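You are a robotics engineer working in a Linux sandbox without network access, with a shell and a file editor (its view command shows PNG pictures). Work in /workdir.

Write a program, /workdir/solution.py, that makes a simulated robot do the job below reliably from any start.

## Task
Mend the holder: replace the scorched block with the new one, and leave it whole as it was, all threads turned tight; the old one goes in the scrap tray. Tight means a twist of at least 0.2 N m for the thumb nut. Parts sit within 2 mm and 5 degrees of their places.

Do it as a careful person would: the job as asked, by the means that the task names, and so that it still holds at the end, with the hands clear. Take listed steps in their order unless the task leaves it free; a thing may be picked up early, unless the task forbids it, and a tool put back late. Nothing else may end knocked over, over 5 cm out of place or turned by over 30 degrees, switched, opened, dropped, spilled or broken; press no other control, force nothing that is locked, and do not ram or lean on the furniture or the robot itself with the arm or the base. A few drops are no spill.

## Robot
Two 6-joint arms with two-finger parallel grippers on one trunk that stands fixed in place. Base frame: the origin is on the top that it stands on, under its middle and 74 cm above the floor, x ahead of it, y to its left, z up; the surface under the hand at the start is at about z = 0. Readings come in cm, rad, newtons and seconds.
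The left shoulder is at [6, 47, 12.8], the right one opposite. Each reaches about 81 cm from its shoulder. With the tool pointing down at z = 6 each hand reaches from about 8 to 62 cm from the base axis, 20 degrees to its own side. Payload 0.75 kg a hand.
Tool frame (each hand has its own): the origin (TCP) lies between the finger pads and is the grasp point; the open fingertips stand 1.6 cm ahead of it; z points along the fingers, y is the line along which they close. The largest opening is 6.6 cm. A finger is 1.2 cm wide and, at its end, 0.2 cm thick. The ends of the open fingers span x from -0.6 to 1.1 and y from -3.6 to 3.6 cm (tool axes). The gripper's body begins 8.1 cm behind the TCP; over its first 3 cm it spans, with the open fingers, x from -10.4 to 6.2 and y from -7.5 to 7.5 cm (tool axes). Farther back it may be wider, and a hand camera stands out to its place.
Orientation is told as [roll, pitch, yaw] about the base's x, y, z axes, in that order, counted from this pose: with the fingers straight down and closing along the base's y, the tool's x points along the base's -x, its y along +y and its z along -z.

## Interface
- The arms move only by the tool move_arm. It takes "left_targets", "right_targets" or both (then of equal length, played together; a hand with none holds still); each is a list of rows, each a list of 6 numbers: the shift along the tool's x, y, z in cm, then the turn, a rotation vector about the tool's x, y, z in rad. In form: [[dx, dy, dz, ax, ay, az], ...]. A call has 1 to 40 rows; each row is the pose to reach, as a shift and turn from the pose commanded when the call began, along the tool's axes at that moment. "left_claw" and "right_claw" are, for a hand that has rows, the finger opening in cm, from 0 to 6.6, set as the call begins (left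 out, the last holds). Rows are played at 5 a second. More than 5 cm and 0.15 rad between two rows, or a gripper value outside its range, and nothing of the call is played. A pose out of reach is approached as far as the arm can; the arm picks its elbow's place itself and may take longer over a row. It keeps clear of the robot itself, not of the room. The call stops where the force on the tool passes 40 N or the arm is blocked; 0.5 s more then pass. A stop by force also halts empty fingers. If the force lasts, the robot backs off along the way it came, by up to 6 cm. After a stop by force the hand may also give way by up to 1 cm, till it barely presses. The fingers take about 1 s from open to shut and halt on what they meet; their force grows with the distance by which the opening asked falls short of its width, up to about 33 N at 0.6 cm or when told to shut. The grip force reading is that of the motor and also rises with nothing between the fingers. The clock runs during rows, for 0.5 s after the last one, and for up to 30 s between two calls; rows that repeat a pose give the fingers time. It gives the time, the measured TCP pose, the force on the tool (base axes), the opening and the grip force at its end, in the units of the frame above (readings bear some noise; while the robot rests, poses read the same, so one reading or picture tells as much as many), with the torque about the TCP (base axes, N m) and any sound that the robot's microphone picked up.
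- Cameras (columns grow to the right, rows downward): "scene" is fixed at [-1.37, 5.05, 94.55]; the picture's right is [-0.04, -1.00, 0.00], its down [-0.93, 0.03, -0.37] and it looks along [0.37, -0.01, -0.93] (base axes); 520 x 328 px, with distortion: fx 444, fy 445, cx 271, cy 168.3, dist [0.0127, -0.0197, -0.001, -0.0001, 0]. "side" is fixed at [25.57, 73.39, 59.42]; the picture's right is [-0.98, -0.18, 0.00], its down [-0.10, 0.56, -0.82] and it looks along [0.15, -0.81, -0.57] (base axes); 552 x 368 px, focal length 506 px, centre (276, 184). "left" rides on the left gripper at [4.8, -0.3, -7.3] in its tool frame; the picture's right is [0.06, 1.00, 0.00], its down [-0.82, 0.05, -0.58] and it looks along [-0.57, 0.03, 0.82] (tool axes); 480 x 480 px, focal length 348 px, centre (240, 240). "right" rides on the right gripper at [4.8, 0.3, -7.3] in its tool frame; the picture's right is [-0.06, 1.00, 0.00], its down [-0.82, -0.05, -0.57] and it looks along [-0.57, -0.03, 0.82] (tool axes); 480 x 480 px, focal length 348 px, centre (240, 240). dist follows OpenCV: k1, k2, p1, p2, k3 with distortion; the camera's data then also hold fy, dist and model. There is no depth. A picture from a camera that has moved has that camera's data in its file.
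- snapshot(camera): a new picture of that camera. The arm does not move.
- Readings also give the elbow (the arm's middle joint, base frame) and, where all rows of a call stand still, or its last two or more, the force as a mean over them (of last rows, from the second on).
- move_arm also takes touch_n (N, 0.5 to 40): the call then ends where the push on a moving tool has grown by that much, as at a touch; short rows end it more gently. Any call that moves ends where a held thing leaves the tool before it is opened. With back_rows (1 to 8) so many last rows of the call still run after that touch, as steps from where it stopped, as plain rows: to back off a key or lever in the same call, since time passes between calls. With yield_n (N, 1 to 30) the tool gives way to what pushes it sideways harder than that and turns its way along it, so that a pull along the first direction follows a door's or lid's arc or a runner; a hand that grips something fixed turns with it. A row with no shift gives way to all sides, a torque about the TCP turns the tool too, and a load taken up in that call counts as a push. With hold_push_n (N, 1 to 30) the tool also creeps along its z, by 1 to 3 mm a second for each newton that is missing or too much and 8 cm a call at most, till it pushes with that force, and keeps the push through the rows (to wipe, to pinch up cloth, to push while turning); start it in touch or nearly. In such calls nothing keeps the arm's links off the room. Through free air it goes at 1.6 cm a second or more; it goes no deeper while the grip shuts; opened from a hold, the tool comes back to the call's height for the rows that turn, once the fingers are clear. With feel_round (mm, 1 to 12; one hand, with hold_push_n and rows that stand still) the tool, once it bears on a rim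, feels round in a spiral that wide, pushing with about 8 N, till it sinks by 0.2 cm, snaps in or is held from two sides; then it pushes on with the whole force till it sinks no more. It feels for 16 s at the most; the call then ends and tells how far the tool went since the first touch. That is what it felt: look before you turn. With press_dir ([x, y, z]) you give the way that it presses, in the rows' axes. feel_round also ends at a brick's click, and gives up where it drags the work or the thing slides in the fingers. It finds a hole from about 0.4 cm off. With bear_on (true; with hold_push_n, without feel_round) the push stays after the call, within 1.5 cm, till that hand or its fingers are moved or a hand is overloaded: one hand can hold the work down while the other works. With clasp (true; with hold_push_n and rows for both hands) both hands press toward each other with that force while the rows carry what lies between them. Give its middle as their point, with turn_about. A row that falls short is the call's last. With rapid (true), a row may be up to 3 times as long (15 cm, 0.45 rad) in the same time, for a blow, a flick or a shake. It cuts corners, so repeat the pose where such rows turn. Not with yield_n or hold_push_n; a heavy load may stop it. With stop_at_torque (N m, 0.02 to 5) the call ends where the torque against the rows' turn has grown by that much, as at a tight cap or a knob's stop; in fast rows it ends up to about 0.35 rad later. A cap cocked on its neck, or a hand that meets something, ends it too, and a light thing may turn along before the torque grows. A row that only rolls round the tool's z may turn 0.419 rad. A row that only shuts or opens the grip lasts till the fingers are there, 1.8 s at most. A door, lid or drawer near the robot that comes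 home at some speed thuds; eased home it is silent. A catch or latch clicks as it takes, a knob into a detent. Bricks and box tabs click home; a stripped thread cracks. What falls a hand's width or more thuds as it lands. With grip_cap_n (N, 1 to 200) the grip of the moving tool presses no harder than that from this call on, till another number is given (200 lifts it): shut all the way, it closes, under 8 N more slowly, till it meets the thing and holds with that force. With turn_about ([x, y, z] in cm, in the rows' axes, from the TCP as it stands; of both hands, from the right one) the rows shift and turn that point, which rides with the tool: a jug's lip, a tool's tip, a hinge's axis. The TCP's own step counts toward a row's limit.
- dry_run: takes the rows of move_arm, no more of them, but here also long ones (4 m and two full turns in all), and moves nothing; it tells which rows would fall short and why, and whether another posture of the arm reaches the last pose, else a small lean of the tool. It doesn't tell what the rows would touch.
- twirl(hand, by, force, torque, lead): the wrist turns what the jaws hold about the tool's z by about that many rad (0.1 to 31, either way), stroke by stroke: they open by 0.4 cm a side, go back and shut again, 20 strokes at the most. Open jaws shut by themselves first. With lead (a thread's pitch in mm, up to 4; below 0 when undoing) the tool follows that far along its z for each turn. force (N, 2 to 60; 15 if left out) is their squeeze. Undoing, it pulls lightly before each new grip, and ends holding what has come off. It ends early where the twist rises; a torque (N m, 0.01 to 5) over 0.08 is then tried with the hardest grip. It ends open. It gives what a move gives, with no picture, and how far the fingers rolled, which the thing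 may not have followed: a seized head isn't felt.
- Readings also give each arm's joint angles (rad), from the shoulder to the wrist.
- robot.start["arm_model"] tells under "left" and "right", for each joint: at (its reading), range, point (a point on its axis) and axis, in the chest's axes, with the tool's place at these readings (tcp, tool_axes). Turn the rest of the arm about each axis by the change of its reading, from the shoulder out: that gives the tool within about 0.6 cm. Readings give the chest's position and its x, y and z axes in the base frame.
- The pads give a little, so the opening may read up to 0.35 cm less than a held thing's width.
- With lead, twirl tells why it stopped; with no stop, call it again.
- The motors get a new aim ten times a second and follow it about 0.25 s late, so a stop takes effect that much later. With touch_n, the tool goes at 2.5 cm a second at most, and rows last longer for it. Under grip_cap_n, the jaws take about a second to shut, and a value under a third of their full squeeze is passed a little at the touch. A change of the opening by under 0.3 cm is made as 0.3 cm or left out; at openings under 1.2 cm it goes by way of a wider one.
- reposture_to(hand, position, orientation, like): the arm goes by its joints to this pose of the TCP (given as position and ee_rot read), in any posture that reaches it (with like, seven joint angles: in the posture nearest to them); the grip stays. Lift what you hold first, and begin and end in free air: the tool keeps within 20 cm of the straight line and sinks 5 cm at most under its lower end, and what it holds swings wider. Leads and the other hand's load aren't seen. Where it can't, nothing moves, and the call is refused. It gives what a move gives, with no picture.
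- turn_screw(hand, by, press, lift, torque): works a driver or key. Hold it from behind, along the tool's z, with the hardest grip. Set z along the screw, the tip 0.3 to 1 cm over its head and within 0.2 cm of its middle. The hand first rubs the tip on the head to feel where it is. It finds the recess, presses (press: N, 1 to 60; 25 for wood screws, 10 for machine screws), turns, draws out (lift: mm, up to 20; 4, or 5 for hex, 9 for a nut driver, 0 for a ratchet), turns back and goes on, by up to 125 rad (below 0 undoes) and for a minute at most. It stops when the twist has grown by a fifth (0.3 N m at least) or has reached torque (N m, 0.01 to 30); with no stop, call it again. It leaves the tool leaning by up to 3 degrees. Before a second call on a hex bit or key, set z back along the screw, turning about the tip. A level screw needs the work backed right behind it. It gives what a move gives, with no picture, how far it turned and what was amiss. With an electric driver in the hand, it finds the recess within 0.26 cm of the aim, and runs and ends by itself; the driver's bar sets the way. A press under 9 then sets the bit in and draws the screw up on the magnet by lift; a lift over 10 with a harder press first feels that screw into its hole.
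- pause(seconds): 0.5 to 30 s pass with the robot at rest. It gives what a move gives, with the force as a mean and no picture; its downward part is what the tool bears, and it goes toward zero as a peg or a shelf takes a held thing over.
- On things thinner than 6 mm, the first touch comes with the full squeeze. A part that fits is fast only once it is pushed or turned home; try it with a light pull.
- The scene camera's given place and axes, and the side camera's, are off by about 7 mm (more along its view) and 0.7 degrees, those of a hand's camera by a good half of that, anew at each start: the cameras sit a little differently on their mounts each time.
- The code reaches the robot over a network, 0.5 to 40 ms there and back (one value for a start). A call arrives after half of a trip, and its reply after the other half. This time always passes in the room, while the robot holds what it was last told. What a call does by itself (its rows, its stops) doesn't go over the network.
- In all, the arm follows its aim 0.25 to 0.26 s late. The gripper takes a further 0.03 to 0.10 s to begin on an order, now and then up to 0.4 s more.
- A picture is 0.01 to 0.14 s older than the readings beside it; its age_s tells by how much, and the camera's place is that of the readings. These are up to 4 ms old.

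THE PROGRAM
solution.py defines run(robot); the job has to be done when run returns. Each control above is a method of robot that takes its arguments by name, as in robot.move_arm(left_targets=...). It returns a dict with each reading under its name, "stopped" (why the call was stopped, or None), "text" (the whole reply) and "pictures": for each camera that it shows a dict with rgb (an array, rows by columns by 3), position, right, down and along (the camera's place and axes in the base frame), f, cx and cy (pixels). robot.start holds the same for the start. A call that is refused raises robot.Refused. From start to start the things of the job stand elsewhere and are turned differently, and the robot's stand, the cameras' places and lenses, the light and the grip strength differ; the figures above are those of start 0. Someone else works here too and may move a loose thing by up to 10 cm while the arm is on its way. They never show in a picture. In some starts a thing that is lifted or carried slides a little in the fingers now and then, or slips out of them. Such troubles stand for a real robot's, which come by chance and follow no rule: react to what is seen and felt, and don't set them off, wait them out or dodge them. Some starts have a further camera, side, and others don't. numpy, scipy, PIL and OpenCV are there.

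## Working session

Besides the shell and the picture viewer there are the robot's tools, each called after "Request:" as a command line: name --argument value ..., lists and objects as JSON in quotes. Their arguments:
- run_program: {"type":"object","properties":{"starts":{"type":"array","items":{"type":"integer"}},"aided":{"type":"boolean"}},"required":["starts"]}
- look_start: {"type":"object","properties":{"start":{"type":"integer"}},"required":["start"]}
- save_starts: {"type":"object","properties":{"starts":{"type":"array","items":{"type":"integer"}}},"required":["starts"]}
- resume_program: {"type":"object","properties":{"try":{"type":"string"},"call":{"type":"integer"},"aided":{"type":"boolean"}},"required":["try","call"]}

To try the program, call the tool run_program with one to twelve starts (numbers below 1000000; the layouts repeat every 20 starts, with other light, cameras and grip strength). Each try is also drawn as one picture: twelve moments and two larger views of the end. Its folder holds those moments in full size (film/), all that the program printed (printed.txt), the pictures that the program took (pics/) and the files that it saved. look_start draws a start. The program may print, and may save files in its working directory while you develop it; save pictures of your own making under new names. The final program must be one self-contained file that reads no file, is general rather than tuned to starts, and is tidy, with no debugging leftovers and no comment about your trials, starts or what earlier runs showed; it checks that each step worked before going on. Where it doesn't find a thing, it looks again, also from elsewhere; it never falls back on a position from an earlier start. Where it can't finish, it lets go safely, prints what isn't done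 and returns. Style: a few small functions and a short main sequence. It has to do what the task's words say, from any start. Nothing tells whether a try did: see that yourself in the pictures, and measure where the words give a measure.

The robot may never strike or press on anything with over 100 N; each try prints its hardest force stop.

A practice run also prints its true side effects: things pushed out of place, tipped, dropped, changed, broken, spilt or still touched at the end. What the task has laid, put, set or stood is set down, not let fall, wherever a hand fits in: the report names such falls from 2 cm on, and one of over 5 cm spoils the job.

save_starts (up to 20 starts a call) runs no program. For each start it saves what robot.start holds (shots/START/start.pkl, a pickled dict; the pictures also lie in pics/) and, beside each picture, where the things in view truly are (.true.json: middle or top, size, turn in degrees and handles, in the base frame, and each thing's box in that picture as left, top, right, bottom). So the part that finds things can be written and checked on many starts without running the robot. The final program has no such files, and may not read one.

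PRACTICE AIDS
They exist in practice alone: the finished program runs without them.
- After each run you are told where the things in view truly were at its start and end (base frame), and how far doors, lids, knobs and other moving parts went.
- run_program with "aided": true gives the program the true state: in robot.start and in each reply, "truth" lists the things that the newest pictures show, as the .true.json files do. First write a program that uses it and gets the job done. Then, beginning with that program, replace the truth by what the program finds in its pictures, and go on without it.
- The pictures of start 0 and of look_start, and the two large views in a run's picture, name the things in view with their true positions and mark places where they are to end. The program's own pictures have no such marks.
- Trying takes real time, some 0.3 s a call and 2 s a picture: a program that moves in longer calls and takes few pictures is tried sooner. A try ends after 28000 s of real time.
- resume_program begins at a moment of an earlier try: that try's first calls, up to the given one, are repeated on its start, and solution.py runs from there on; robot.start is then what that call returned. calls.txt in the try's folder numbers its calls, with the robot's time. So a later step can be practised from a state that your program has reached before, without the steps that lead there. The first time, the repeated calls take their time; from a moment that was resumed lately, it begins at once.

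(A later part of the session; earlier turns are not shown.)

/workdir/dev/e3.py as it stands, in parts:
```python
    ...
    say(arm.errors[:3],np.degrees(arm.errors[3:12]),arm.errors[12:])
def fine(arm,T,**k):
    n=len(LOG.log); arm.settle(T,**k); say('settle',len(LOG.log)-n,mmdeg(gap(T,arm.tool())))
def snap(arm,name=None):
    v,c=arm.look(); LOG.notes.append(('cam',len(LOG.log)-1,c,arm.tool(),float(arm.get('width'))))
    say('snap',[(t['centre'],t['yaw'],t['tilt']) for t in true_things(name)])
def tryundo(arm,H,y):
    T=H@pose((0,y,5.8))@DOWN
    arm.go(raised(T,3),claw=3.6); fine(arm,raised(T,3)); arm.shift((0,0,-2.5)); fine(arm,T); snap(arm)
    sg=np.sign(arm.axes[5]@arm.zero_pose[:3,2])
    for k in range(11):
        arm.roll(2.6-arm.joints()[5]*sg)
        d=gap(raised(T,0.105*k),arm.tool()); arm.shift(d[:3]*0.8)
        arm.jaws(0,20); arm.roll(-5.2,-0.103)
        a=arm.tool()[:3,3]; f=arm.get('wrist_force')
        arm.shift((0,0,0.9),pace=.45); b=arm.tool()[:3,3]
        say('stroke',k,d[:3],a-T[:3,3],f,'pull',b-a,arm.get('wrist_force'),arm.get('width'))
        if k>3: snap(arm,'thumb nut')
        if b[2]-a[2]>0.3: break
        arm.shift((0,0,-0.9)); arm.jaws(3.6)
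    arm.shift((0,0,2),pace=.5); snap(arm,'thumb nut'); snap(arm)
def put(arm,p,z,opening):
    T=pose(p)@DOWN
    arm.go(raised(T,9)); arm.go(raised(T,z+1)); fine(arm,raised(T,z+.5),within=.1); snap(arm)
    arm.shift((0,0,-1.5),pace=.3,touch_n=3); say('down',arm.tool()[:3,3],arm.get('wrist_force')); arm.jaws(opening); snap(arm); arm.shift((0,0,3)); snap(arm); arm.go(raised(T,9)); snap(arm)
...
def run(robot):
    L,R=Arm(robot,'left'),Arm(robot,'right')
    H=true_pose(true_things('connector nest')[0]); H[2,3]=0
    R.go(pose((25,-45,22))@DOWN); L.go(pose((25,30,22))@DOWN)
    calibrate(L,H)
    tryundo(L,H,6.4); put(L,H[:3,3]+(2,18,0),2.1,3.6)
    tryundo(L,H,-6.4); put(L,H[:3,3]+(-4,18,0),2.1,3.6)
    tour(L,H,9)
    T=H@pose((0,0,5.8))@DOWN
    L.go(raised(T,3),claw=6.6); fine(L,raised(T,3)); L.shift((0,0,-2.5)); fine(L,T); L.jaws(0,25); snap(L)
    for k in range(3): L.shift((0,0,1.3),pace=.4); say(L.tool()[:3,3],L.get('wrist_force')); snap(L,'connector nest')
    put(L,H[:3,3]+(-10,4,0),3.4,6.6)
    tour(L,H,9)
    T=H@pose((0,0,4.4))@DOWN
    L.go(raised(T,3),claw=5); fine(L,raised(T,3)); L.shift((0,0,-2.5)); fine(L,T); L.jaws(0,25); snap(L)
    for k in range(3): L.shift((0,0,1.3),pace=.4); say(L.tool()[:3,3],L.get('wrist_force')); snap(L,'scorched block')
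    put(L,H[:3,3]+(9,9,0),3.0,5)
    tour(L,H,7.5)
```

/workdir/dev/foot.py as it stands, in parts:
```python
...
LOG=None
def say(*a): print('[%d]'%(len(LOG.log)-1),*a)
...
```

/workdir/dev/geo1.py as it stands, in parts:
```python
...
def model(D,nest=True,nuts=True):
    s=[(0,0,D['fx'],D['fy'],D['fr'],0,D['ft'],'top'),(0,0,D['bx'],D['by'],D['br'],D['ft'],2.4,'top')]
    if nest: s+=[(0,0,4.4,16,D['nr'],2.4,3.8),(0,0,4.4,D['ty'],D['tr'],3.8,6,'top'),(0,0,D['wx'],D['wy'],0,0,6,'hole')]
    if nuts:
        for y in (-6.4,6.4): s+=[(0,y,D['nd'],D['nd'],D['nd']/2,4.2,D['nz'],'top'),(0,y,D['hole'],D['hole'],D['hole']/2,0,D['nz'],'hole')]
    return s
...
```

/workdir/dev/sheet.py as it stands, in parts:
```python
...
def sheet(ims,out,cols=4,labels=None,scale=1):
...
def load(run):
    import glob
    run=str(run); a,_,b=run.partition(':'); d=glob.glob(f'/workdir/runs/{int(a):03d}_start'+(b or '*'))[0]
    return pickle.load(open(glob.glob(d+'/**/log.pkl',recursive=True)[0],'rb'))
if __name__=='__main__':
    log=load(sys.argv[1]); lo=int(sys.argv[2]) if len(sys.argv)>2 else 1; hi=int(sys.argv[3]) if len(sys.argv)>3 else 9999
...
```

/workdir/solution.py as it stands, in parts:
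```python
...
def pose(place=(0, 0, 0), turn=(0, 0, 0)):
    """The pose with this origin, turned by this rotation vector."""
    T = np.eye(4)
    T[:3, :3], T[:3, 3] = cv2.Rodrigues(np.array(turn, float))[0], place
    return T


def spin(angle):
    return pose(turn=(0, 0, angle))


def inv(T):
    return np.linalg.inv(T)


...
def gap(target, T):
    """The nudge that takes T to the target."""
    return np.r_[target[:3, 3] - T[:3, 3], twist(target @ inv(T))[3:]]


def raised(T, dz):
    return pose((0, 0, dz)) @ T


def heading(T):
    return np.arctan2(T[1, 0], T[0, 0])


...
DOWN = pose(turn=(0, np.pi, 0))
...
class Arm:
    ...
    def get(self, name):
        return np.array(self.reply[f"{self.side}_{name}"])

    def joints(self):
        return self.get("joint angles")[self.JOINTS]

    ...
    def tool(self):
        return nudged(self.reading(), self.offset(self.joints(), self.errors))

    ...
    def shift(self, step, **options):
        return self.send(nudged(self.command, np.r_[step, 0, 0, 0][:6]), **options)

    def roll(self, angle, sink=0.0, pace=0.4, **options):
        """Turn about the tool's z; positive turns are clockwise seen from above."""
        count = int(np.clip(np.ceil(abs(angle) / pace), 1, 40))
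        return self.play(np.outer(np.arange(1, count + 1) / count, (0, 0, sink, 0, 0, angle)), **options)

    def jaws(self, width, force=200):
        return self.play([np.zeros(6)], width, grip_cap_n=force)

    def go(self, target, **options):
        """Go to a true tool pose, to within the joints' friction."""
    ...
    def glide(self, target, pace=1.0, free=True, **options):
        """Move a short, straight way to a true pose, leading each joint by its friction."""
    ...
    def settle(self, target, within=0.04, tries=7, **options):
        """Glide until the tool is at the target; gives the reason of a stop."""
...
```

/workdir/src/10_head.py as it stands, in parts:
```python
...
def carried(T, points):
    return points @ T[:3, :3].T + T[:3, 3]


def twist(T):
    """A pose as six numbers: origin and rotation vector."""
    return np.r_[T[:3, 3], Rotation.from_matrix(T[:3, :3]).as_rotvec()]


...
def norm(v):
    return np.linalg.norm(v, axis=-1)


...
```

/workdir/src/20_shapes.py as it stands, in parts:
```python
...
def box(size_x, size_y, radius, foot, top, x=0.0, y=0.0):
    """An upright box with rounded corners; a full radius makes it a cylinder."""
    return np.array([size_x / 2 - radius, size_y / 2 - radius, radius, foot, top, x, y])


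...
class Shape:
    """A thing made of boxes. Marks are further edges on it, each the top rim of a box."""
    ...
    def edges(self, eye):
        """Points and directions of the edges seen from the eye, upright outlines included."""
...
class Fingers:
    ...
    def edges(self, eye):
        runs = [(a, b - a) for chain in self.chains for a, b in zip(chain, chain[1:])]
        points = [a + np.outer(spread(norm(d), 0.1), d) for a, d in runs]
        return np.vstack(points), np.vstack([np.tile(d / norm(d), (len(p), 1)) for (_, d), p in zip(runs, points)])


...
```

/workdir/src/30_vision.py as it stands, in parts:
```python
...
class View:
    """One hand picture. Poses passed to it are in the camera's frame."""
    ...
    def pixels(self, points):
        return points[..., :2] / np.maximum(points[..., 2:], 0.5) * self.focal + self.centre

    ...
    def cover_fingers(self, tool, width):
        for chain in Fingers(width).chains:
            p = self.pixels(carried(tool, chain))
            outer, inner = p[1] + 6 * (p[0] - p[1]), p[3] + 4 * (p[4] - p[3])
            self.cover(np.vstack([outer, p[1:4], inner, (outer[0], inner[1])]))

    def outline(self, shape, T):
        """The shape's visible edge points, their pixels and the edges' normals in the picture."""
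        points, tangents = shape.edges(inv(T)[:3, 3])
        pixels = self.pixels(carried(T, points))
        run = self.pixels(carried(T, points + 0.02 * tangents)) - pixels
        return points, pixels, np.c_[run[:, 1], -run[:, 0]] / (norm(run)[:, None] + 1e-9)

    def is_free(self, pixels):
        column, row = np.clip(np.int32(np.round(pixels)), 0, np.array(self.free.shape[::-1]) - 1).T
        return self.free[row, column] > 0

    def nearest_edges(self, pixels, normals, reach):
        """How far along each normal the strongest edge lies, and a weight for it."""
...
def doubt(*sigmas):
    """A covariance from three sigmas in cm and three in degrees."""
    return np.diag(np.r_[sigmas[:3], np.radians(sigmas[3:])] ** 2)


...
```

View /workdir/start0/pics/000_scene.png

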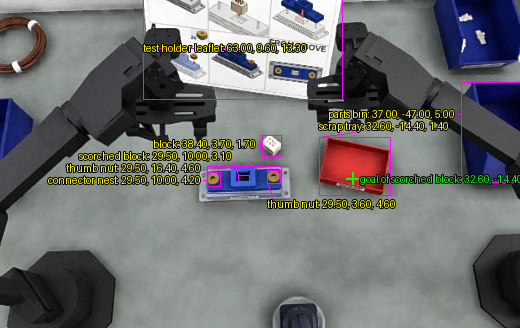

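```bash
cd /workdir && ls runs/006_start0 runs/006_start0/* | head -60; cat runs/006_start0/printed.txt | head -80; cat runs/006_start0/calls.txt | cut -c1-150 | head -150; cat shots/0/pics/000_scene.true.json
```

```text
runs/006_start0/calls.txt
runs/006_start0/film.png
runs/006_start0/log.pkl
runs/006_start0/notes.pkl
runs/006_start0/printed.txt
runs/006_start0/solution.py

runs/006_start0:
calls.txt
film
film.png
log.pkl
notes.pkl
pics
printed.txt
solution.py

runs/006_start0/film:
00_0s.png
01_25s.png
02_47s.png
03_69s.png
04_91s.png
05_114s.png
06_140s.png
07_176s.png
08_218s.png
09_273s.png
10_341s.png
11_411s.png

runs/006_start0/pics:
000_left.json
000_left.png
000_right.json
000_right.png
000_scene.json
000_scene.png
000_side.json
000_side.png
003_left.json
003_left.png
006_left.json
006_left.png
009_left.json
009_left.png
012_left.json
012_left.png
015_left.json
015_left.png
018_left.json
018_left.png
037_left.json
037_left.png
081_left.json
081_left.png
091_left.json
091_left.png
101_left.json
101_left.png
[3] mount True [-2.5  1.8  0.   0.  -0.2 -0.4]
[5] cal True 0.91 [-3.  -4.  -0.7 -0.2 -0.1 -1.1] 1.8
[8] cal True 0.92 [ 0.4  2.8 -1.8 -0.1 -0.5 -0.9] 1.6
[10] cal True 0.89 [-0.2 -0.2  0.1  0.1 -0.1  0.1] 1.7
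[13] cal True 0.84 [ 0.3  0.  -0.  -0.   0.  -0. ] 1.0
[15] cal True 0.99 [ 0.1 -0.2 -0.2  0.   0.   0.1] 1.2
[15] [-0.3   0.26 -0.05] [ 0.43  0.21 -0.18 -0.2   0.49  0.32 -0.45 -1.38 -1.84] [-0.61 -0.08  0.21]
[23] settle 7 [-1.2 -1.3  0.4 -0.4  0.  -0.2]
[31] settle 7 [-0.4 -1.4  0.8 -0.2 -0.3 -0.1]
[32] snap []
[37] stroke 0 [-0.09 -0.12 -0.09] [-0.09 -0.07  0.19] [-0.1 -1.1 -0.3] pull [0.01 0.03 0.14] [ 3.9 -3.  -8.1] 2.63
[44] stroke 1 [-0.07  0.13 -0.23] [-0.07 -0.18  0.4 ] [ 2.1 -2.  -2.1] pull [0.01 0.05 0.11] [  4.3  -5.2 -11.8] 2.59
[51] stroke 2 [-0.06  0.01 -0.31] [-0.05 -0.22  0.47] [ 0.1 -2.3 -0.4] pull [-0.03  0.06  0.13] [  4.2  -5.2 -12.1] 2.59
[58] stroke 3 [-0.19  0.13 -0.24] [-0.09 -0.08  0.38] [-0.2 -1.9  1.7] pull [0.   0.04 0.05] [  5.3  -5.3 -11. ] 2.59
[65] stroke 4 [ 0.08 -0.04  0.09] [-0.1   0.08  0.38] [ 0.3 -0.3 -0.3] pull [-0.01  0.07  0.13] [  4.7  -4.9 -11.1] 2.59
[66] snap [([29.5, 16.4, 5.1], -46.0, 0), ([29.5, 3.6, 4.6], -90.0, 0)]
[73] stroke 5 [ 0.01 -0.1   0.01] [-0.08 -0.01  0.58] [-0.9  0.5  2.1] pull [0.   0.02 0.05] [  3.9  -5.6 -13.4] 2.63
[74] snap [([29.5, 16.4, 5.2], -109.0, 0), ([29.5, 3.6, 4.6], -90.0, 0)]
[81] stroke 6 [ 0.07 -0.04  0.  ] [-0.04 -0.01  0.68] [-0.2  0.7  1.5] pull [-0.16  0.15  0.2 ] [ 0.1  1.1 -2.4] 2.59
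[82] snap [([29.4, 16.6, 5.5], -173.0, 1), ([29.5, 3.6, 4.6], -90.0, 0)]
[89] stroke 7 [-0.05  0.14 -0.13] [-0.1  -0.13  0.81] [ 1.8 -1.9 -0.5] pull [-0.2   0.29  0.19] [-0.5 -0.6 -2. ] 2.59
[90] snap [([29.3, 16.8, 5.5], 119.0, 0), ([29.5, 3.6, 4.6], -90.0, 0)]
[97] stroke 8 [-0.    0.11 -0.03] [-0.08 -0.03  0.87] [ 1.1 -1.4  0.8] pull [-0.21  0.31  0.18] [ 0.5 -0.3 -2. ] 2.59
[98] snap [([29.3, 16.8, 5.5], 56.0, 0), ([29.5, 3.6, 4.6], -90.0, 0)]
[105] stroke 9 [0.03 0.06 0.03] [-0.07  0.05  0.92] [-0.8 -0.5 -1.1] pull [-0.22  0.27  0.2 ] [ 0.3 -0.5 -2.3] 2.59
[106] snap [([29.3, 16.7, 5.5], -7.0, 1), ([29.5, 3.6, 4.6], -90.0, 0)]
[113] stroke 10 [-0.01 -0.13  0.06] [-0.08  0.05  1.02] [-1.2 -0.5  0.5] pull [-0.19  0.27  0.22] [-0.1 -0.5 -1.8] 2.59
[114] snap [([29.3, 16.7, 5.6], -70.0, 1), ([29.5, 3.6, 4.6], -90.0, 0)]
[118] snap [([29.5, 16.4, 5.3], -25.0, 0), ([29.5, 3.6, 4.6], -90.0, 0)]
[119] snap []
[123] settle 1 [ 0.5  0.7  0.1 -0.2 -0.2  0.2]
[124] snap []
[125] STOP stopped in row 6 (left hand): the force on the tool changed by as much as was asked; the commanded pose now li
[125] down [31.44 27.92  1.5 ] [-1.1  0.3  4.4]
[127] snap []
[129] snap []
[131] snap []
[139] settle 7 [-0.1 -1.   0.6 -0.2 -0.1  0. ]
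[147] settle 7 [ 1.7 -0.8  1.4 -0.1 -0.3  0.1]
[148] snap []
[153] stroke 0 [ 0.12 -0.19  0.07] [0.02 0.16 0.16] [-0.3 -1.5 -1.4] pull [0.04 0.07 0.08] [  3.8  -3.7 -12.4] 2.63
[160] stroke 1 [-0.05 -0.19 -0.22] [ 0.   -0.02  0.4 ] [ 1.  -2.   2.1] pull [0.01 0.01 0.01] [  2.6  -3.4 -12.2] 2.59
[167] stroke 2 [-0.    0.06 -0.22] [ 0.   -0.01  0.43] [1.3 0.5 0.7] pull [-0.   -0.    0.01] [  2.7  -2.9 -10.4] 2.59
[174] stroke 3 [-0.01  0.02 -0.11] [-0.01 -0.09  0.51] [-0.3 -0.4 -1.8] pull [0.01 0.05 0.1 ] [  2.3  -3.6 -13.5] 2.63
[181] stroke 4 [-0.03  0.06 -0.07] [0.   0.06 0.46] [ 1.1 -0.2  1.9] pull [0.   0.02 0.04] [  1.7  -2.3 -12.9] 2.55
[182] snap [([29.5, 16.4, 5.3], -25.0, 0), ([29.5, 3.6, 5.1], -49.0, 0)]
[189] stroke 5 [ 0.01 -0.02  0.04] [ 0.   -0.04  0.55] [ 0.5 -1.2 -2.4] pull [0.01 0.09 0.15] [  3.7  -3.1 -12.1] 2.63
[190] snap [([29.5, 16.4, 5.3], -25.0, 0), ([29.5, 3.6, 5.2], -113.0, 0)]
[197] stroke 6 [-0.11  0.01 -0.03] [-0.02 -0.01  0.63] [ 0.7 -1.2 -0.4] pull [0.01 0.03 0.03] [ 3.1 -4.6 -3.1] 2.59
[198] snap [([29.5, 16.4, 5.3], -25.0, 0), ([29.5, 3.6, 5.3], -177.0, 0)]
[205] stroke 7 [ 0.01 -0.01  0.07] [0.02 0.06 0.73] [ 1.7  0.  -0.4] pull [-0.15  0.2   0.14] [ 1.  -1.  -1.8] 2.59
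[206] snap [([29.5, 16.4, 5.3], -25.0, 0), ([29.3, 3.8, 5.5], 121.0, 1)]
[213] stroke 8 [ 0.06 -0.1   0.12] [0.01 0.12 0.96] [ 0.   1.5 -0.6] pull [-0.09  0.13  0.16] [-0.7  0.5 -2.1] 2.59
[214] snap [([29.5, 16.4, 5.3], -25.0, 0), ([29.4, 3.7, 5.6], 60.0, 1)]
[221] stroke 9 [-0.01  0.05 -0.16] [ 0.01 -0.06  1.08] [ 0.8 -2.2  4.1] pull [-0.04  0.09  0.05] [ 1.4 -1.9 -3.1] 2.55
[222] snap [([29.5, 16.4, 5.3], -25.0, 0), ([29.5, 3.7, 4.7], -5.0, 0)]
[229] stroke 10 [ 0.05  0.   -0.04] [-0.06 -0.01  1.11] [0.5 0.5 1. ] pull [0.09 0.05 0.19] [ 0.7 -2.2 -0.8] 2.63
[230] snap [([29.5, 16.4, 5.3], -25.0, 0), ([29.5, 3.6, 5.1], -69.0, 0)]
[234] snap [([29.5, 16.4, 5.3], -25.0, 0), ([29.5, 3.6, 5.1], -69.0, 0)]
[235] snap []
[240] settle 2 [-0.6  0.4  1.   0.   0.2 -0.1]
[241] snap []
[242] STOP stopped in row 6 (left hand): the force on the tool changed by as much as was asked; the commanded pose now li
[242] down [25.46 28.04  1.53] [ 0.9 -0.2  1.2]
[244] snap []
[246] snap []
[248] snap []
[250] snap []
[252] snap []
[254] snap []
[256] snap []
[258] snap []
[261] snap []
[264] snap []
[272] settle 7 [ 1.8  1.3 -0.7  0.2  0.1 -0.3]
[278] settle 5 [-0.   0.2  0.4 -0.  -0.1 -0.1]
[280] snap []
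[281] [29.46 10.04  6.32] [ 0.6  0.  -4. ]
[282] snap [([29.5, 10.0, 4.6], -90.0, 1)]
[283] [29.45  9.99  6.61] [  5.2  -8.5 -23.1]
1 3.1 s move_arm
2 4.7 s move_arm
3 4.7 s snapshot
4 6.8 s move_arm
5 6.8 s snapshot
6 9.5 s move_arm
7 10.6 s move_arm
8 10.7 s snapshot
9 14.2 s move_arm
10 14.2 s snapshot
11 17.3 s move_arm
12 18.2 s move_arm
13 18.2 s snapshot
14 20.0 s move_arm
15 20.0 s snapshot
16 21.8 s move_arm
17 22.5 s move_arm
18 23.2 s move_arm
19 24.0 s move_arm
20 24.7 s move_arm
21 25.4 s move_arm
22 26.1 s move_arm
23 26.8 s move_arm
24 27.6 s move_arm
25 28.3 s move_arm
26 29.0 s move_arm
27 29.7 s move_arm
28 30.4 s move_arm
29 31.1 s move_arm
30 31.9 s move_arm
31 32.6 s move_arm
32 32.6 s snapshot
33 34.9 s move_arm
34 35.6 s move_arm
35 36.8 s move_arm
36 40.0 s move_arm
37 41.2 s move_arm
38 41.9 s move_arm
39 42.8 s move_arm
40 46.1 s move_arm
41 47.0 s move_arm
42 48.3 s move_arm
43 51.4 s move_arm
44 52.5 s move_arm
45 53.2 s move_arm
46 54.1 s move_arm
47 57.5 s move_arm
48 58.2 s move_arm
49 59.3 s move_arm
50 62.4 s move_arm
51 63.5 s move_arm
52 64.3 s move_arm
53 65.2 s move_arm
54 68.4 s move_arm
55 69.1 s move_arm
56 70.2 s move_arm
57 73.3 s move_arm
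58 74.3 s move_arm
59 75.0 s move_arm
60 75.9 s move_arm
61 79.0 s move_arm
62 79.7 s move_arm
63 80.9 s move_arm
64 84.0 s move_arm
65 85.1 s move_arm
66 85.1 s snapshot
67 85.8 s move_arm
68 86.8 s move_arm
69 90.1 s move_arm
70 90.8 s move_arm
71 92.1 s move_arm
72 95.2 s move_arm
73 96.3 s move_arm
74 96.4 s snapshot
75 97.1 s move_arm
76 98.0 s move_arm
77 101.3 s move_arm
78 102.0 s move_arm
79 103.4 s move_arm
80 106.5 s move_arm
81 107.6 s move_arm
82 107.6 s snapshot
83 108.3 s move_arm
84 109.3 s move_arm
85 112.4 s move_arm
86 113.1 s move_arm
87 114.4 s move_arm
88 117.5 s move_arm
89 118.8 s move_arm
90 118.8 s snapshot
91 119.5 s move_arm
92 120.4 s move_arm
93 123.5 s move_arm
94 124.3 s move_arm
95 125.4 s move_arm
96 128.5 s move_arm
97 129.4 s move_arm
98 129.4 s snapshot
99 130.2 s move_arm
100 131.3 s move_arm
101 134.5 s move_arm
102 135.2 s move_arm
103 136.5 s move_arm
104 139.7 s move_arm
105 140.8 s move_arm
106 140.8 s snapshot
107 141.5 s move_arm
108 142.4 s move_arm
109 145.8 s move_arm
110 146.5 s move_arm
111 147.6 s move_arm
112 150.7 s move_arm
113 151.8 s move_arm
114 151.8 s snapshot
115 152.6 s move_arm
116 153.5 s move_arm
117 155.0 s move_arm
118 155.0 s snapshot
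119 155.1 s snapshot
120 156.6 s move_arm
121 157.9 s move_arm
122 158.8 s move_arm
123 159.5 s move_arm
124 159.6 s snapshot
125 161.3 s move_arm
126 162.1 s move_arm
127 162.1 s snapshot
128 163.0 s move_arm
129 163.0 s snapshot
130 163.9 s move_arm
131 164.0 s snapshot
132 166.3 s move_arm
133 167.0 s move_arm
134 167.7 s move_arm
135 168.4 s move_arm
136 169.2 s move_arm
137 169.9 s move_arm
138 170.6 s move_arm
139 171.3 s move_arm
140 172.0 s move_arm
141 172.8 s move_arm
142 173.5 s move_arm
143 174.2 s move_arm
144 174.9 s move_arm
145 175.6 s move_arm
146 176.3 s move_arm
147 177.1 s move_arm
148 177.1 s snapshot
149 179.6 s move_arm
150 180.3 s move_arm
{"time_s": 0.0, "things": [{"name": "block", "centre": [38.4, 3.7, 1.7], "size": [3.6, 2.6, 3.4], "yaw": -133.0, "tilt": 0, "foot_top_z": [0.0, 3.4], "box": [262, 135, 281, 156]}, {"name": "connector nest", "centre": [29.5, 10.0, 4.2], "size": [16.0, 4.4, 3.6], "yaw": -90.0, "tilt": 0, "foot_top_z": [2.4, 6.0], "box": [207, 166, 281, 193]}, {"name": "thumb nut", "centre": [29.5, 16.4, 4.6], "size": [2.6, 2.6, 1.6], "yaw": -90.0, "tilt": 0, "foot_top_z": [3.8, 5.4], "box": [207, 172, 220, 186]}, {"name": "thumb nut", "centre": [29.5, 3.6, 4.6], "size": [2.6, 2.6, 1.6], "yaw": -90.0, "tilt": 0, "foot_top_z": [3.8, 5.4], "box": [267, 170, 280, 183]}, {"name": "scorched block", "centre": [29.5, 10.0, 3.1], "size": [3.6, 2.6, 3.4], "yaw": -90.0, "tilt": 0, "foot_top_z": [1.4, 4.8], "box": [238, 175, 249, 181]}, {"name": "scrap tray", "top": [32.6, -14.4, 0.4], "size": [13.0, 9.0], "yaw": -105.0}, {"name": "scrap tray", "centre": [32.6, -14.4, 1.4], "size": [14.0, 10.0, 2.8], "yaw": -105.0, "tilt": 0, "foot_top_z": [0.0, 2.8], "box": [319, 137, 390, 195]}, {"name": "test holder leaflet", "centre": [63.0, 9.6, 13.3], "size":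 [42.0, 19.3, 26.5], "yaw": -101.0, "tilt": 0, "foot_top_z": [0.0, 26.5], "box": [143, -3, 342, 99]}, {"name": "parts bin", "centre": [37.0, -47.0, 5.0], "size": [14.0, 21.0, 10.0], "yaw": -92.0, "tilt": 0, "foot_top_z": [0.0, 10.0], "box": [461, 82, 543, 182]}]}
```

```bash
cd /workdir && python3 - <<'E'
s=open('dev/e3.py').read()
a=s.index('def tryundo'); b=s.index('def put')
s=s[:a]+'''def tryundo(arm,H,y):
    T=H@pose((0,y,5.8))@DOWN
    arm.go(raised(T,3),claw=3.6); arm.settle(raised(T,3),within=.1,tries=2); arm.settle(T,within=.08,tries=3); snap(arm)
    sg=np.sign(arm.axes[5]@arm.zero_pose[:3,2])
    for k in range(11):
        arm.roll(2.6-arm.joints()[5]*sg)
        here=arm.tool(); goal=raised(T,0.103*k)@spin(heading(inv(T)@here)); arm.settle(goal,within=.08,tries=2); d=gap(goal,arm.tool())
        arm.jaws(0,20); arm.roll(-5.2,-0.103)
        if k>=4:
            A=arm.tool(); f=arm.get('wrist_force')
            arm.glide(raised(A,0.8),pace=.4,free=False); b=arm.tool()[:3,3]
            say('stroke',k,d[:3],A[:3,3]-T[:3,3],f,'pull',b-A[:3,3],arm.get('wrist_force'),arm.get('width'))
            if b[2]-A[2,3]>0.4: break
            arm.glide(A,free=False)
        arm.jaws(3.6)
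    snap(arm,'thumb nut')
    arm.glide(raised(arm.tool(),2)); snap(arm,'thumb nut')
'''+s[b:]
s=s.replace("def fine(arm,T,**k):\n    n=len(LOG.log); arm.settle(T,**k)","def fine(arm,T,within=.07):\n    n=len(LOG.log); arm.settle(T,within=within,tries=4)")
s=s.replace("L.shift((0,0,1.3),pace=.4)","L.glide(raised(T,1.3*k+1.3),pace=.4,free=False)")
open('dev/e5.py','w').write(s)
E
cat src/[1-4]*.py dev/e5.py dev/foot.py > solution.py; python3 -c "import ast;ast.parse(open('solution.py').read())"
```

```text
(no output)
```

Request:
run_program --starts '[0]' --aided true

```text
start 0: the program ran to its end; ended at 297 s after 249 calls; force stops 0; side effects: none; picture: runs/008_start0/film.png
truly, at the start (base frame, cm): block middle [38.4, 3.7, 1.7], turned -133.0 degrees; connector nest middle [29.5, 10.0, 4.2], turned -90.0 degrees; thumb nut middle [29.5, 16.4, 4.6], turned -90.0 degrees; thumb nut middle [29.5, 3.6, 4.6], turned -90.0 degrees; scorched block middle [29.5, 10.0, 3.1], turned -90.0 degrees; scrap tray top [32.6, -14.4, 0.4], turned -105.0 degrees; scrap tray middle [32.6, -14.4, 1.4], turned -105.0 degrees; test holder leaflet middle [63.0, 9.6, 13.3], turned -101.0 degrees; parts bin middle [37.0, -47.0, 5.0], turned -92.0 degrees
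truly, at the end (base frame, cm): block middle [38.4, 3.7, 1.7], turned -133.0 degrees; connector nest middle [19.6, 14.0, 1.8], turned -90.0 degrees; thumb nut middle [31.9, 27.9, 0.8], turned 94.0 degrees; thumb nut middle [26.3, 27.4, 0.8], turned 96.0 degrees; scorched block middle [38.8, 18.6, 1.7], turned -90.0 degrees; scrap tray top [32.6, -14.4, 0.4], turned -105.0 degrees; parts bin middle [37.0, -47.0, 5.0], turned -92.0 degrees; scrap tray middle [32.6, -14.4, 1.4], turned -105.0 degrees; test holder leaflet middle [63.0, 9.6, 13.3], turned -101.0 degrees; harness clip middle [63.9, -44.6, 1.2], turned -20.0 degrees
0)]
[72] settle 1 [-0.  -0.1  1.1 -0.   0.4 -0.2]
[73] snap []
[74] STOP stopped in row 5 (left hand): the force on the tool changed by as much as was asked; the commanded pose now li
[74] down [31.52 28.01  1.85] [ 0.4 -1.   2. ]
[76] snap []
[78] snap []
[80] snap []
[87] snap []
[113] stroke 4 [ 0.01 -0.14  0.1 ] [0.02 0.01 0.55] [-0.7  1.5 -0.4] pull [0.04 0.09 0.25] [  2.4  -0.1 -15.9] 2.59
[119] stroke 5 [ 0.06 -0.01 -0.1 ] [0.03 0.02 0.7 ] [ 1.2 -0.2  0.4] pull [0.02 0.09 0.35] [  2.5   0.5 -14.5] 2.59
[127] stroke 6 [ 0.06  0.06 -0.03] [-0.04  0.08  0.67] [ 1.9 -3.  -0.1] pull [0.03 0.02 0.73] [ 1.1 -1.7 -0.7] 2.59
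[128] snap [([31.9, 27.9, 0.8], 94.0, 0), ([29.4, 3.7, 6.0], -172.0, 0)]
[130] snap [([31.9, 27.9, 0.8], 94.0, 0), ([29.4, 3.7, 7.7], -177.0, 0)]
[135] settle 2 [-0.  -0.6 -1.1 -0.  -0.  -0.3]
[136] snap []
[137] down [25.98 27.56  2.03] [ 0.5 -0.4  0.2]
[139] snap []
[141] snap []
[143] snap []
[145] snap []
[147] snap []
[149] snap []
[151] snap []
[153] snap []
[156] snap []
[159] snap []
[164] settle 4 [-0.8  0.1  0.1 -0.  -0.  -0.4]
[167] settle 2 [ 0.3 -0.3 -0.1 -0.1 -0.   0.1]
[169] snap []
[170] [29.51 10.    6.83] [ 1.3 -0.7 -2.5]
[171] snap [([29.5, 10.0, 5.2], -90.0, 0)]
[172] [29.45 10.07  8.05] [ 0.4  1.2 -3.2]
[173] snap [([29.5, 10.1, 6.4], -90.0, 1)]
[174] [29.51 10.08  9.26] [-0.4 -0.1 -3.2]
[175] snap [([29.5, 10.1, 7.6], -90.0, 1)]
[178] settle 1 [ 0.6  0.3  0.6  0.2  0.  -0.1]
[179] snap []
[180] STOP stopped in row 4 (left hand): the force on the tool changed by as much as was asked; the commanded pose now li
[180] down [19.46 13.95  3.46] [ 0.3  0.7 -1.6]
[182] snap []
[184] snap []
[186] snap []
[188] snap []
[190] snap []
[192] snap []
[194] snap []
[196] snap []
[199] snap []
[202] snap []
[207] settle 4 [-0.4  0.5 -0.   0.1  0.1  0. ]
[212] settle 4 [-0.4  0.1  0.3  0.   0.1 -0.2]
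[214] snap []
[215] [29.54 10.11  5.59] [-0.6  0.3 -2.4]
[216] snap [([29.4, 10.1, 4.2], -90.0, 1)]
[217] [29.53 10.09  6.85] [ 0.7 -0.2 -2. ]
[218] snap [([29.4, 10.1, 5.4], -90.0, 1)]
[219] [29.3  10.03  8.18] [-0.4 -0.4 -2.2]
[220] snap [([29.2, 10.0, 6.8], -90.0, 1)]
[225] settle 3 [-0.3  0.5  0.7  0.1  0.1 -0.1]
[226] snap []
[227] STOP stopped in row 6 (left hand): the force on the tool changed by as much as was asked; the commanded pose now li
[227] down [38.72 18.8   2.96] [ 1.3 -0.5  2.5]
[229] snap []
[231] snap []
[233] snap []
[235] snap []
[237] snap []
[239] snap []
[241] snap []
[243] snap []
[246] snap []
[249] snap []
```

```bash
cd /workdir && python3 - <<'E'
import sys; sys.path.insert(0,'dev')
from sheet import *
log=load('8')
ids=[128,130,141,147,149,151,173,175,184,190,194,196,220,231,237,241]
sheet([log[i][2]['pictures']['left']['rgb'] for i in ids],'view/a.png',4,ids,0.8)
E
```

```text
(no output)
```

View /workdir/view/a.png

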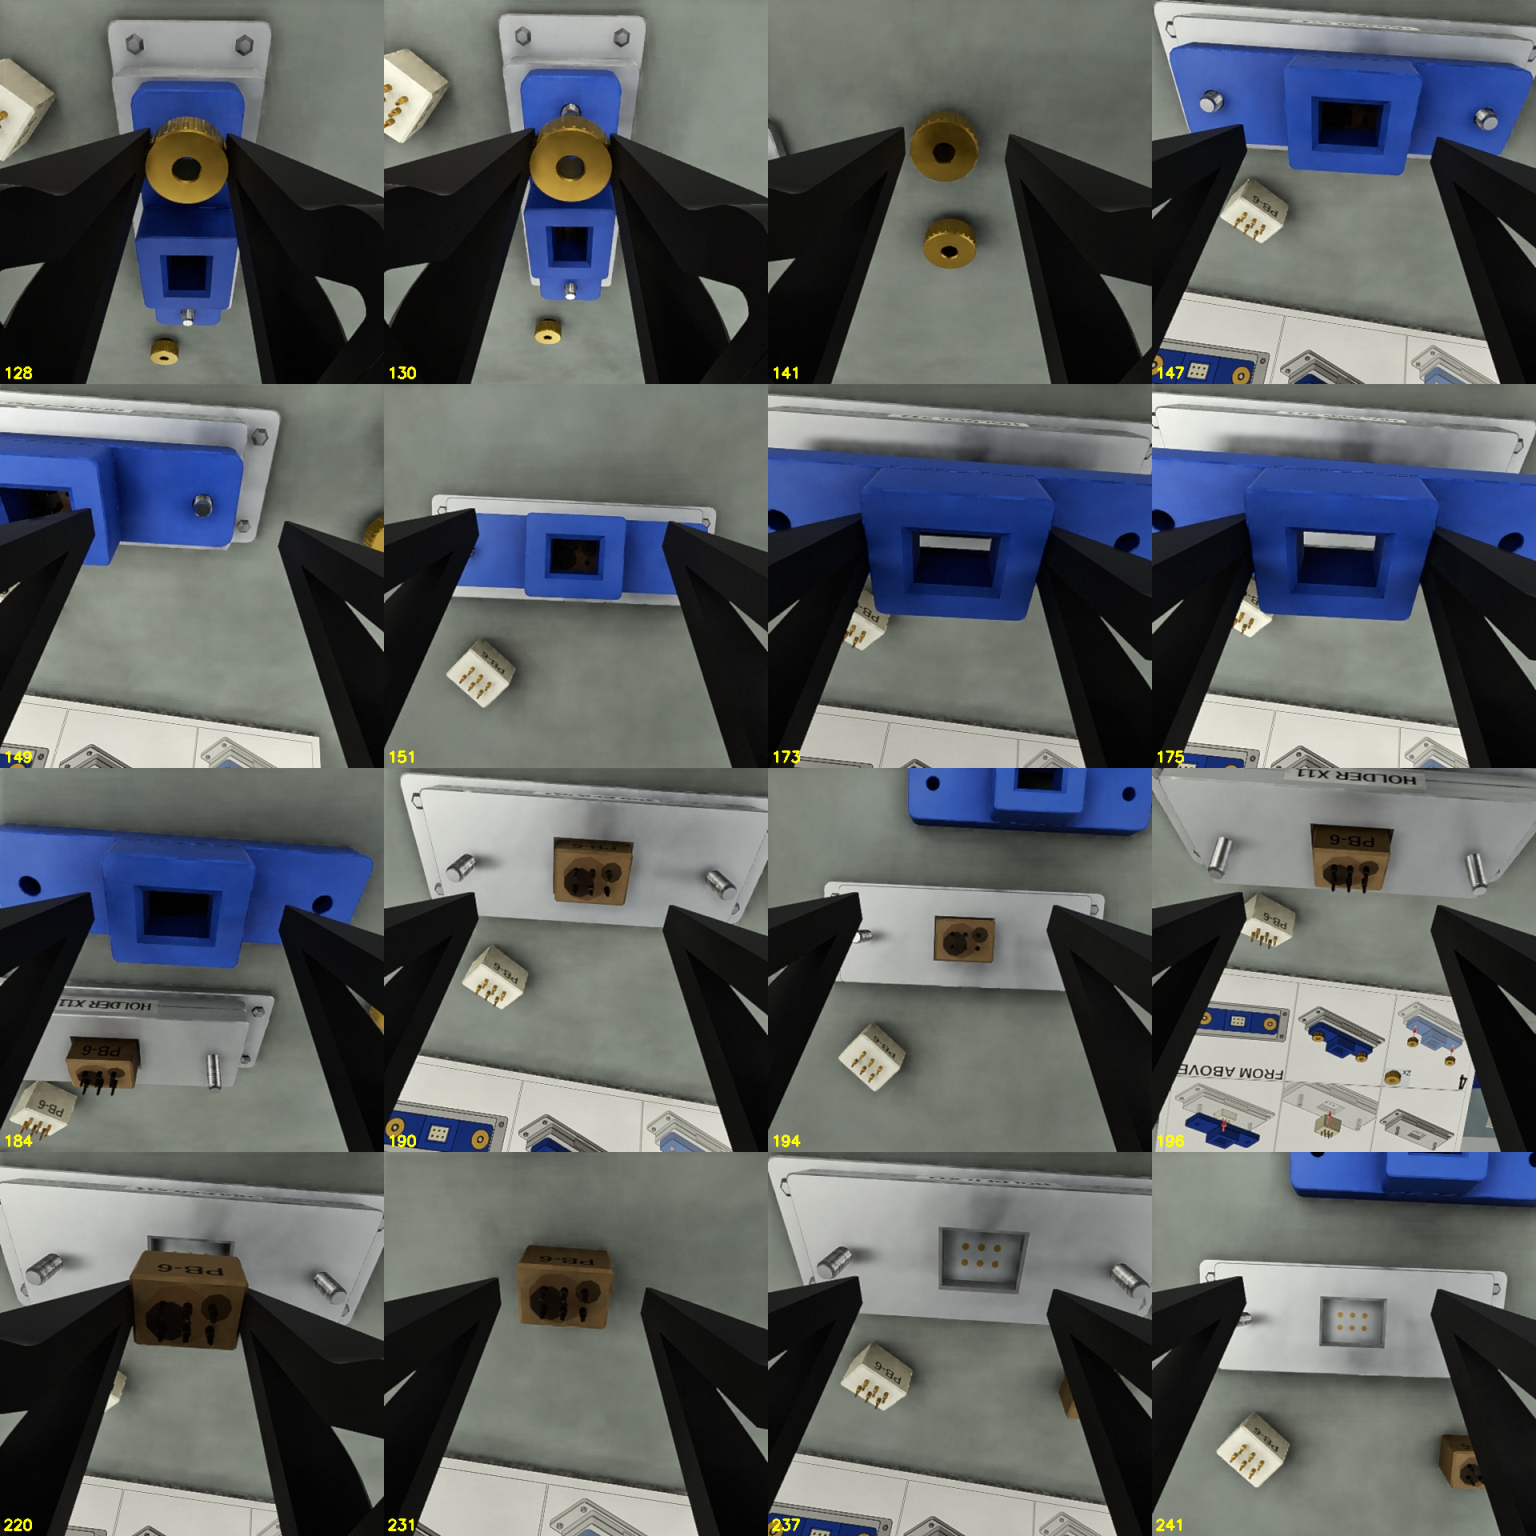

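```bash
cd /workdir && cat > dev/geo2.py <<'E'
import sys,pickle,glob; sys.path.insert(0,'/workdir/dev')
from sheet import *
for f in sorted(glob.glob('/workdir/src/[1-3]*.py')): exec(open(f).read())
np.set_printoptions(precision=3,suppress=True,linewidth=170)
log=load('8'); notes=pickle.load(open('/workdir/runs/008_start0/notes.pkl','rb'))
cams={n[1]:n[2:] for n in notes if n[0]=='cam'}
def view(i):
    v=View(log[i][2]['pictures']['left']); c,tool,w=cams[i]; v.cover_fingers(inv(c)@tool,w); return v,c
def bundle(model,p0,ids,place,fixed=(),dbt=doubt(.1,.1,.1,.5,.5,.5),reaches=(6,4,3,2,2,2)):
    """model(p)->Shape ; numeric shape derivative through nearest points"""
    p=dict(p0); vs=[view(i) for i in ids]; Ts=[inv(c)@(place[k] if isinstance(place,list) else place) for k,(v,c) in enumerate(vs)]; G=list(Ts)
    names=[n for n in p if n not in fixed]
    for reach in reaches:
        obs=[]
        for (v,c),T in zip(vs,Ts):
            pts,px,nm=v.outline(model(p),T); fr=v.is_free(px); pts,px,nm=pts[fr],px[fr],nm[fr]
            off,w=v.nearest_edges(px,nm,reach); tgt=px+nm*off[:,None]
            D=[]
            for n in names:
                q=dict(p); q[n]+=1e-4; p2=model(q).edges(inv(T)[:3,3])[0]
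                d=p2[None]-pts[:,None]; j=norm(d).argmin(1); d=d[np.arange(len(pts)),j]; d[norm(d)>5e-4]=0; D.append(d/1e-4)
            obs.append((v,pts,np.array(D),nm,tgt,w))
        def res(x):
            r=[x[:len(names)]*0.5]
            for k,(v,pts,D,nm,tgt,w) in enumerate(obs):
                s=x[len(names)+6*k:][:6]; T=Ts[k]@pose(s[:3],s[3:])
                r.append(w*((v.pixels(carried(T,pts+np.tensordot(x[:len(names)],D,1)))-tgt)*nm).sum(1))
                r.append(twist(inv(G[k])@T)/np.sqrt(np.diag(dbt)))
            return np.concatenate(r)
        b=least_squares(res,np.zeros(len(names)+6*len(vs)),loss='cauchy',f_scale=reach/4,max_nfev=15)
        for n,d in zip(names,b.x): p[n]+=d
        Ts=[T@pose(s[:3],s[3:]) for T,s in zip(Ts,b.x[len(names):].reshape(-1,6))]
    print({n:round(float(x),3) for n,x in p.items()})
    for i,(v,c),T,g in zip(ids,vs,Ts,G): print(i,twist(inv(g)@T)*[10,10,10,57,57,57])
    return p,[draw(v,model(p),T) for (v,c),T in zip(vs,Ts)]
def draw(v,shape,T,size=380):
    pts,px,nm=v.outline(shape,T); px=px[v.is_free(px)]
    lo,hi=px.min(0)-12,px.max(0)+12; k=size/max(hi-lo)
    im=cv2.warpAffine(v.rgb,np.array([[k,0,-lo[0]*k],[0,k,-lo[1]*k]]),(size,size),flags=cv2.INTER_CUBIC)
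    for q in (px-lo)*k: cv2.circle(im,tuple(np.int32(np.round(q))),1,(255,0,0),-1)
    return im
def crop(i,x,y,r,size=380):
    k=size/2/r
    return cv2.warpAffine(log[i][2]['pictures']['left']['rgb'],np.array([[k,0,-(x-r)*k],[0,k,-(y-r)*k]],float),(size,size),flags=cv2.INTER_CUBIC)
H=pose((29.5,10,0))
if __name__=='__main__':
    sheet([crop(237,270,135,70),crop(237,82,140,35),crop(147,420,150,30),crop(173,450,197,30),crop(141,220,185,55),crop(190,262,125,65),crop(190,140,265,50),crop(196,245,110,65)],'/workdir/view/a.png',4)
E
python3 dev/geo2.py
```

```text
(no output)
```

View /workdir/view/a.png

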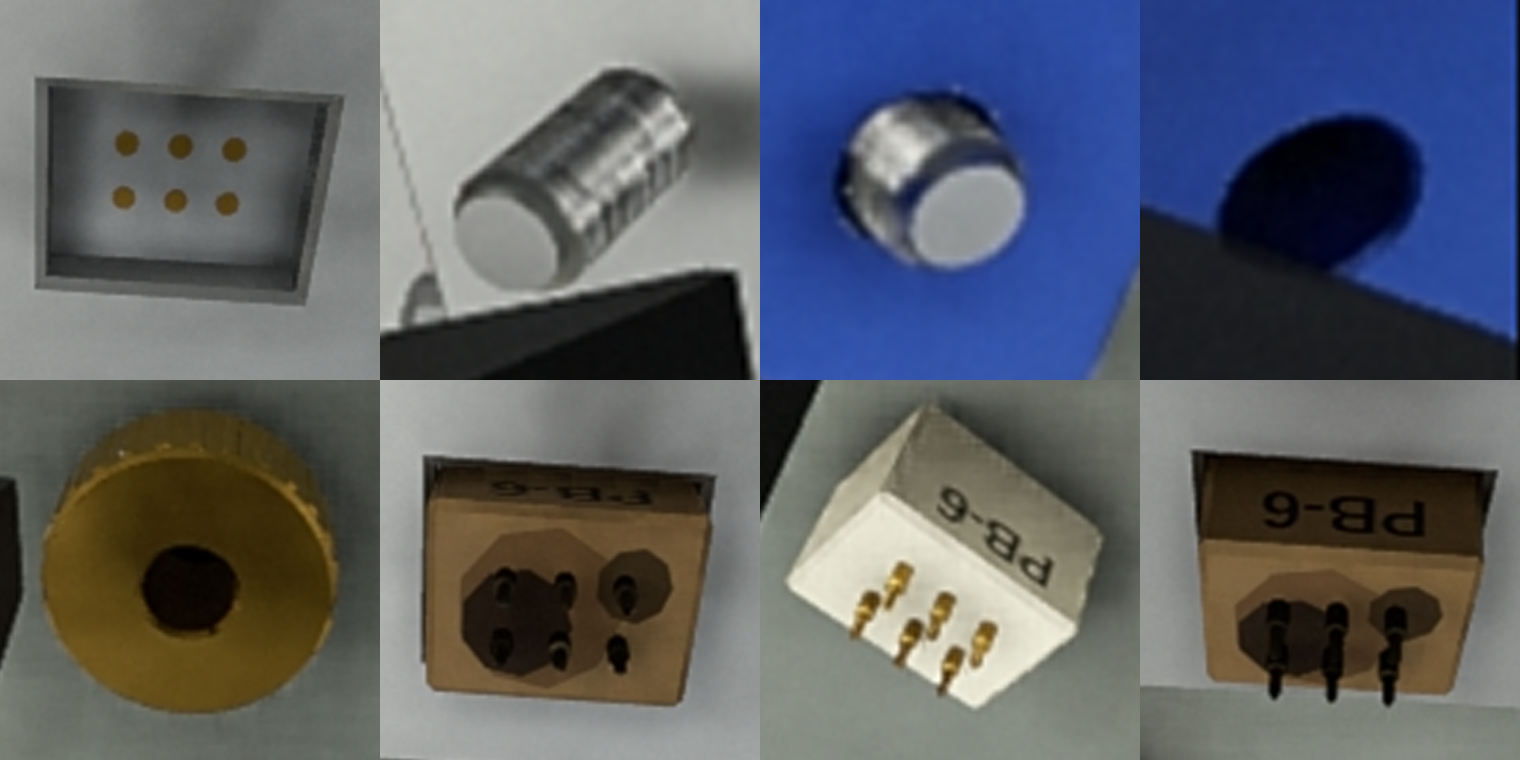

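```bash
cd /workdir && cat > dev/geo3.py <<'E'
exec(open('/workdir/dev/geo2.py').read().split("if __name__")[0])
def cyl(d,a,b,x=0,y=0): return box(d,d,d/2,a,b,x,y)
def base(p):
    return Shape([box(p['fx'],p['fy'],.57,0,.49),box(p['bx'],p['by'],.36,.49,2.4)]+[cyl(p['sd'],2.4,p['sh']-.1,0,s*p['sy']) for s in (1,-1)],
      [box(p['px'],p['py'],0,0,2.4)]+[cyl(p['td'],0,p['sh'],0,s*p['sy']) for s in (1,-1)],feet=False)
p,ims=bundle(base,dict(fx=7.17,fy=20.09,bx=6.35,by=16.32,sd=.8,sh=4.5,sy=6.4,px=3.0,py=4.0,td=.6),[235,237,239,241,243,246,249],H)
def block(p): return Shape([box(p['x'],p['y'],.1,0,p['h'])])
B=pose((38.4,3.7,0),(0,0,np.radians(-43)))
p,ims2=bundle(block,dict(x=2.6,y=3.6,h=2.2),[145,151,153,188,190,194,196,237,241,243],B)
def nest(p): return Shape([box(p['x'],p['y'],.62,0,1.4),box(p['tx'],p['ty'],.34,1.4,3.6)],[box(p['wx'],p['wy'],0,0,3.6)]+[cyl(p['hd'],0,1.4,0,s*p['sy']) for s in (1,-1)])
p,ims3=bundle(nest,dict(x=4.4,y=16,tx=4.4,ty=5.2,wx=2.35,wy=3.1,hd=.9,sy=6.4),[182,184,186],pose((19.6,14,0)))
def nut(p): return Shape([cyl(p['d'],p['f'],p['h'])],[cyl(p['hd'],0,p['h'])])
p,ims4=bundle(nut,dict(d=2.66,f=0.1,h=1.6,hd=.86),[76,78,80,139,141,143],[pose((31.9,27.9,0))]*3+[pose((26.3,27.4,0))]*3,fixed=['h'])
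sheet(ims[1:3]+ims[4:6]+ims2[3:7]+ims3[1:]+ims4[1:3],'/workdir/view/a.png',4)
E
python3 dev/geo3.py
```

```text
{'fx': 6.913, 'fy': 19.561, 'bx': 6.128, 'by': 15.849, 'sd': 0.753, 'sh': 4.471, 'sy': 6.231, 'px': 2.88, 'py': 3.862, 'td': 0.569}
235 [-1.361 -0.06   5.045  0.04   0.172  0.027]
237 [-1.896 -0.049  3.8   -0.065  0.172 -0.032]
239 [-2.374  1.94   2.914  0.025 -0.028 -0.09 ]
241 [-0.327 -0.705  8.874 -0.259 -3.657 -0.03 ]
243 [-3.556 -1.276  4.429  0.137 -0.034 -0.436]
246 [-0.679  3.533  4.911 -0.025 -0.378  0.054]
249 [-1.086 -1.904  4.263 -0.124  1.084  0.047]
{'x': 2.63, 'y': 3.627, 'h': 2.297}
145 [ 1.     0.579  0.574 -0.325 -0.584  0.007]
151 [ 0.283 -0.022  0.215  0.324 -0.251  0.409]
153 [ 0.821 -0.63   2.384 -0.037 -1.099 -0.018]
188 [ 1.     0.752  0.243 -0.045 -0.579  0.12 ]
190 [ 0.727  0.516  0.053 -0.075 -0.142  0.054]
194 [ 0.176  0.698  0.693  0.238 -0.374  0.206]
196 [ 1.244 -0.069  2.405 -0.036 -1.252 -0.025]
237 [ 0.148  0.269  0.16   0.011 -0.31   0.077]
241 [ 0.088  0.641  0.198  0.65  -0.259  0.515]
243 [ 1.475 -0.408  1.965  0.042 -1.308 -0.046]
{'x': 4.429, 'y': 16.134, 'tx': 4.451, 'ty': 5.251, 'wx': 2.313, 'wy': 3.142, 'hd': 0.873, 'sy': 6.476}
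182 [-1.215 -0.199 -0.808  0.277  0.174 -0.269]
184 [-0.813 -0.647 -0.546  0.11   0.141 -0.28 ]
186 [-0.792 -0.653 -0.188  0.206  0.193 -0.224]
{'d': 2.639, 'f': 1.604, 'h': 1.6, 'hd': 0.882}
76 [-2.879  1.35  -2.259  0.395  0.554 -0.   ]
78 [-2.073  0.844 -2.696  0.023  0.007  0.   ]
80 [-4.703  0.856  3.074  0.038  5.02  -0.002]
139 [-2.99   0.955 -2.407  0.021  0.46  -0.   ]
141 [-3.729  1.67   0.057  4.13   0.212  0.005]
143 [-2.467  0.546 -0.141 -0.097  1.54   0.001]
```

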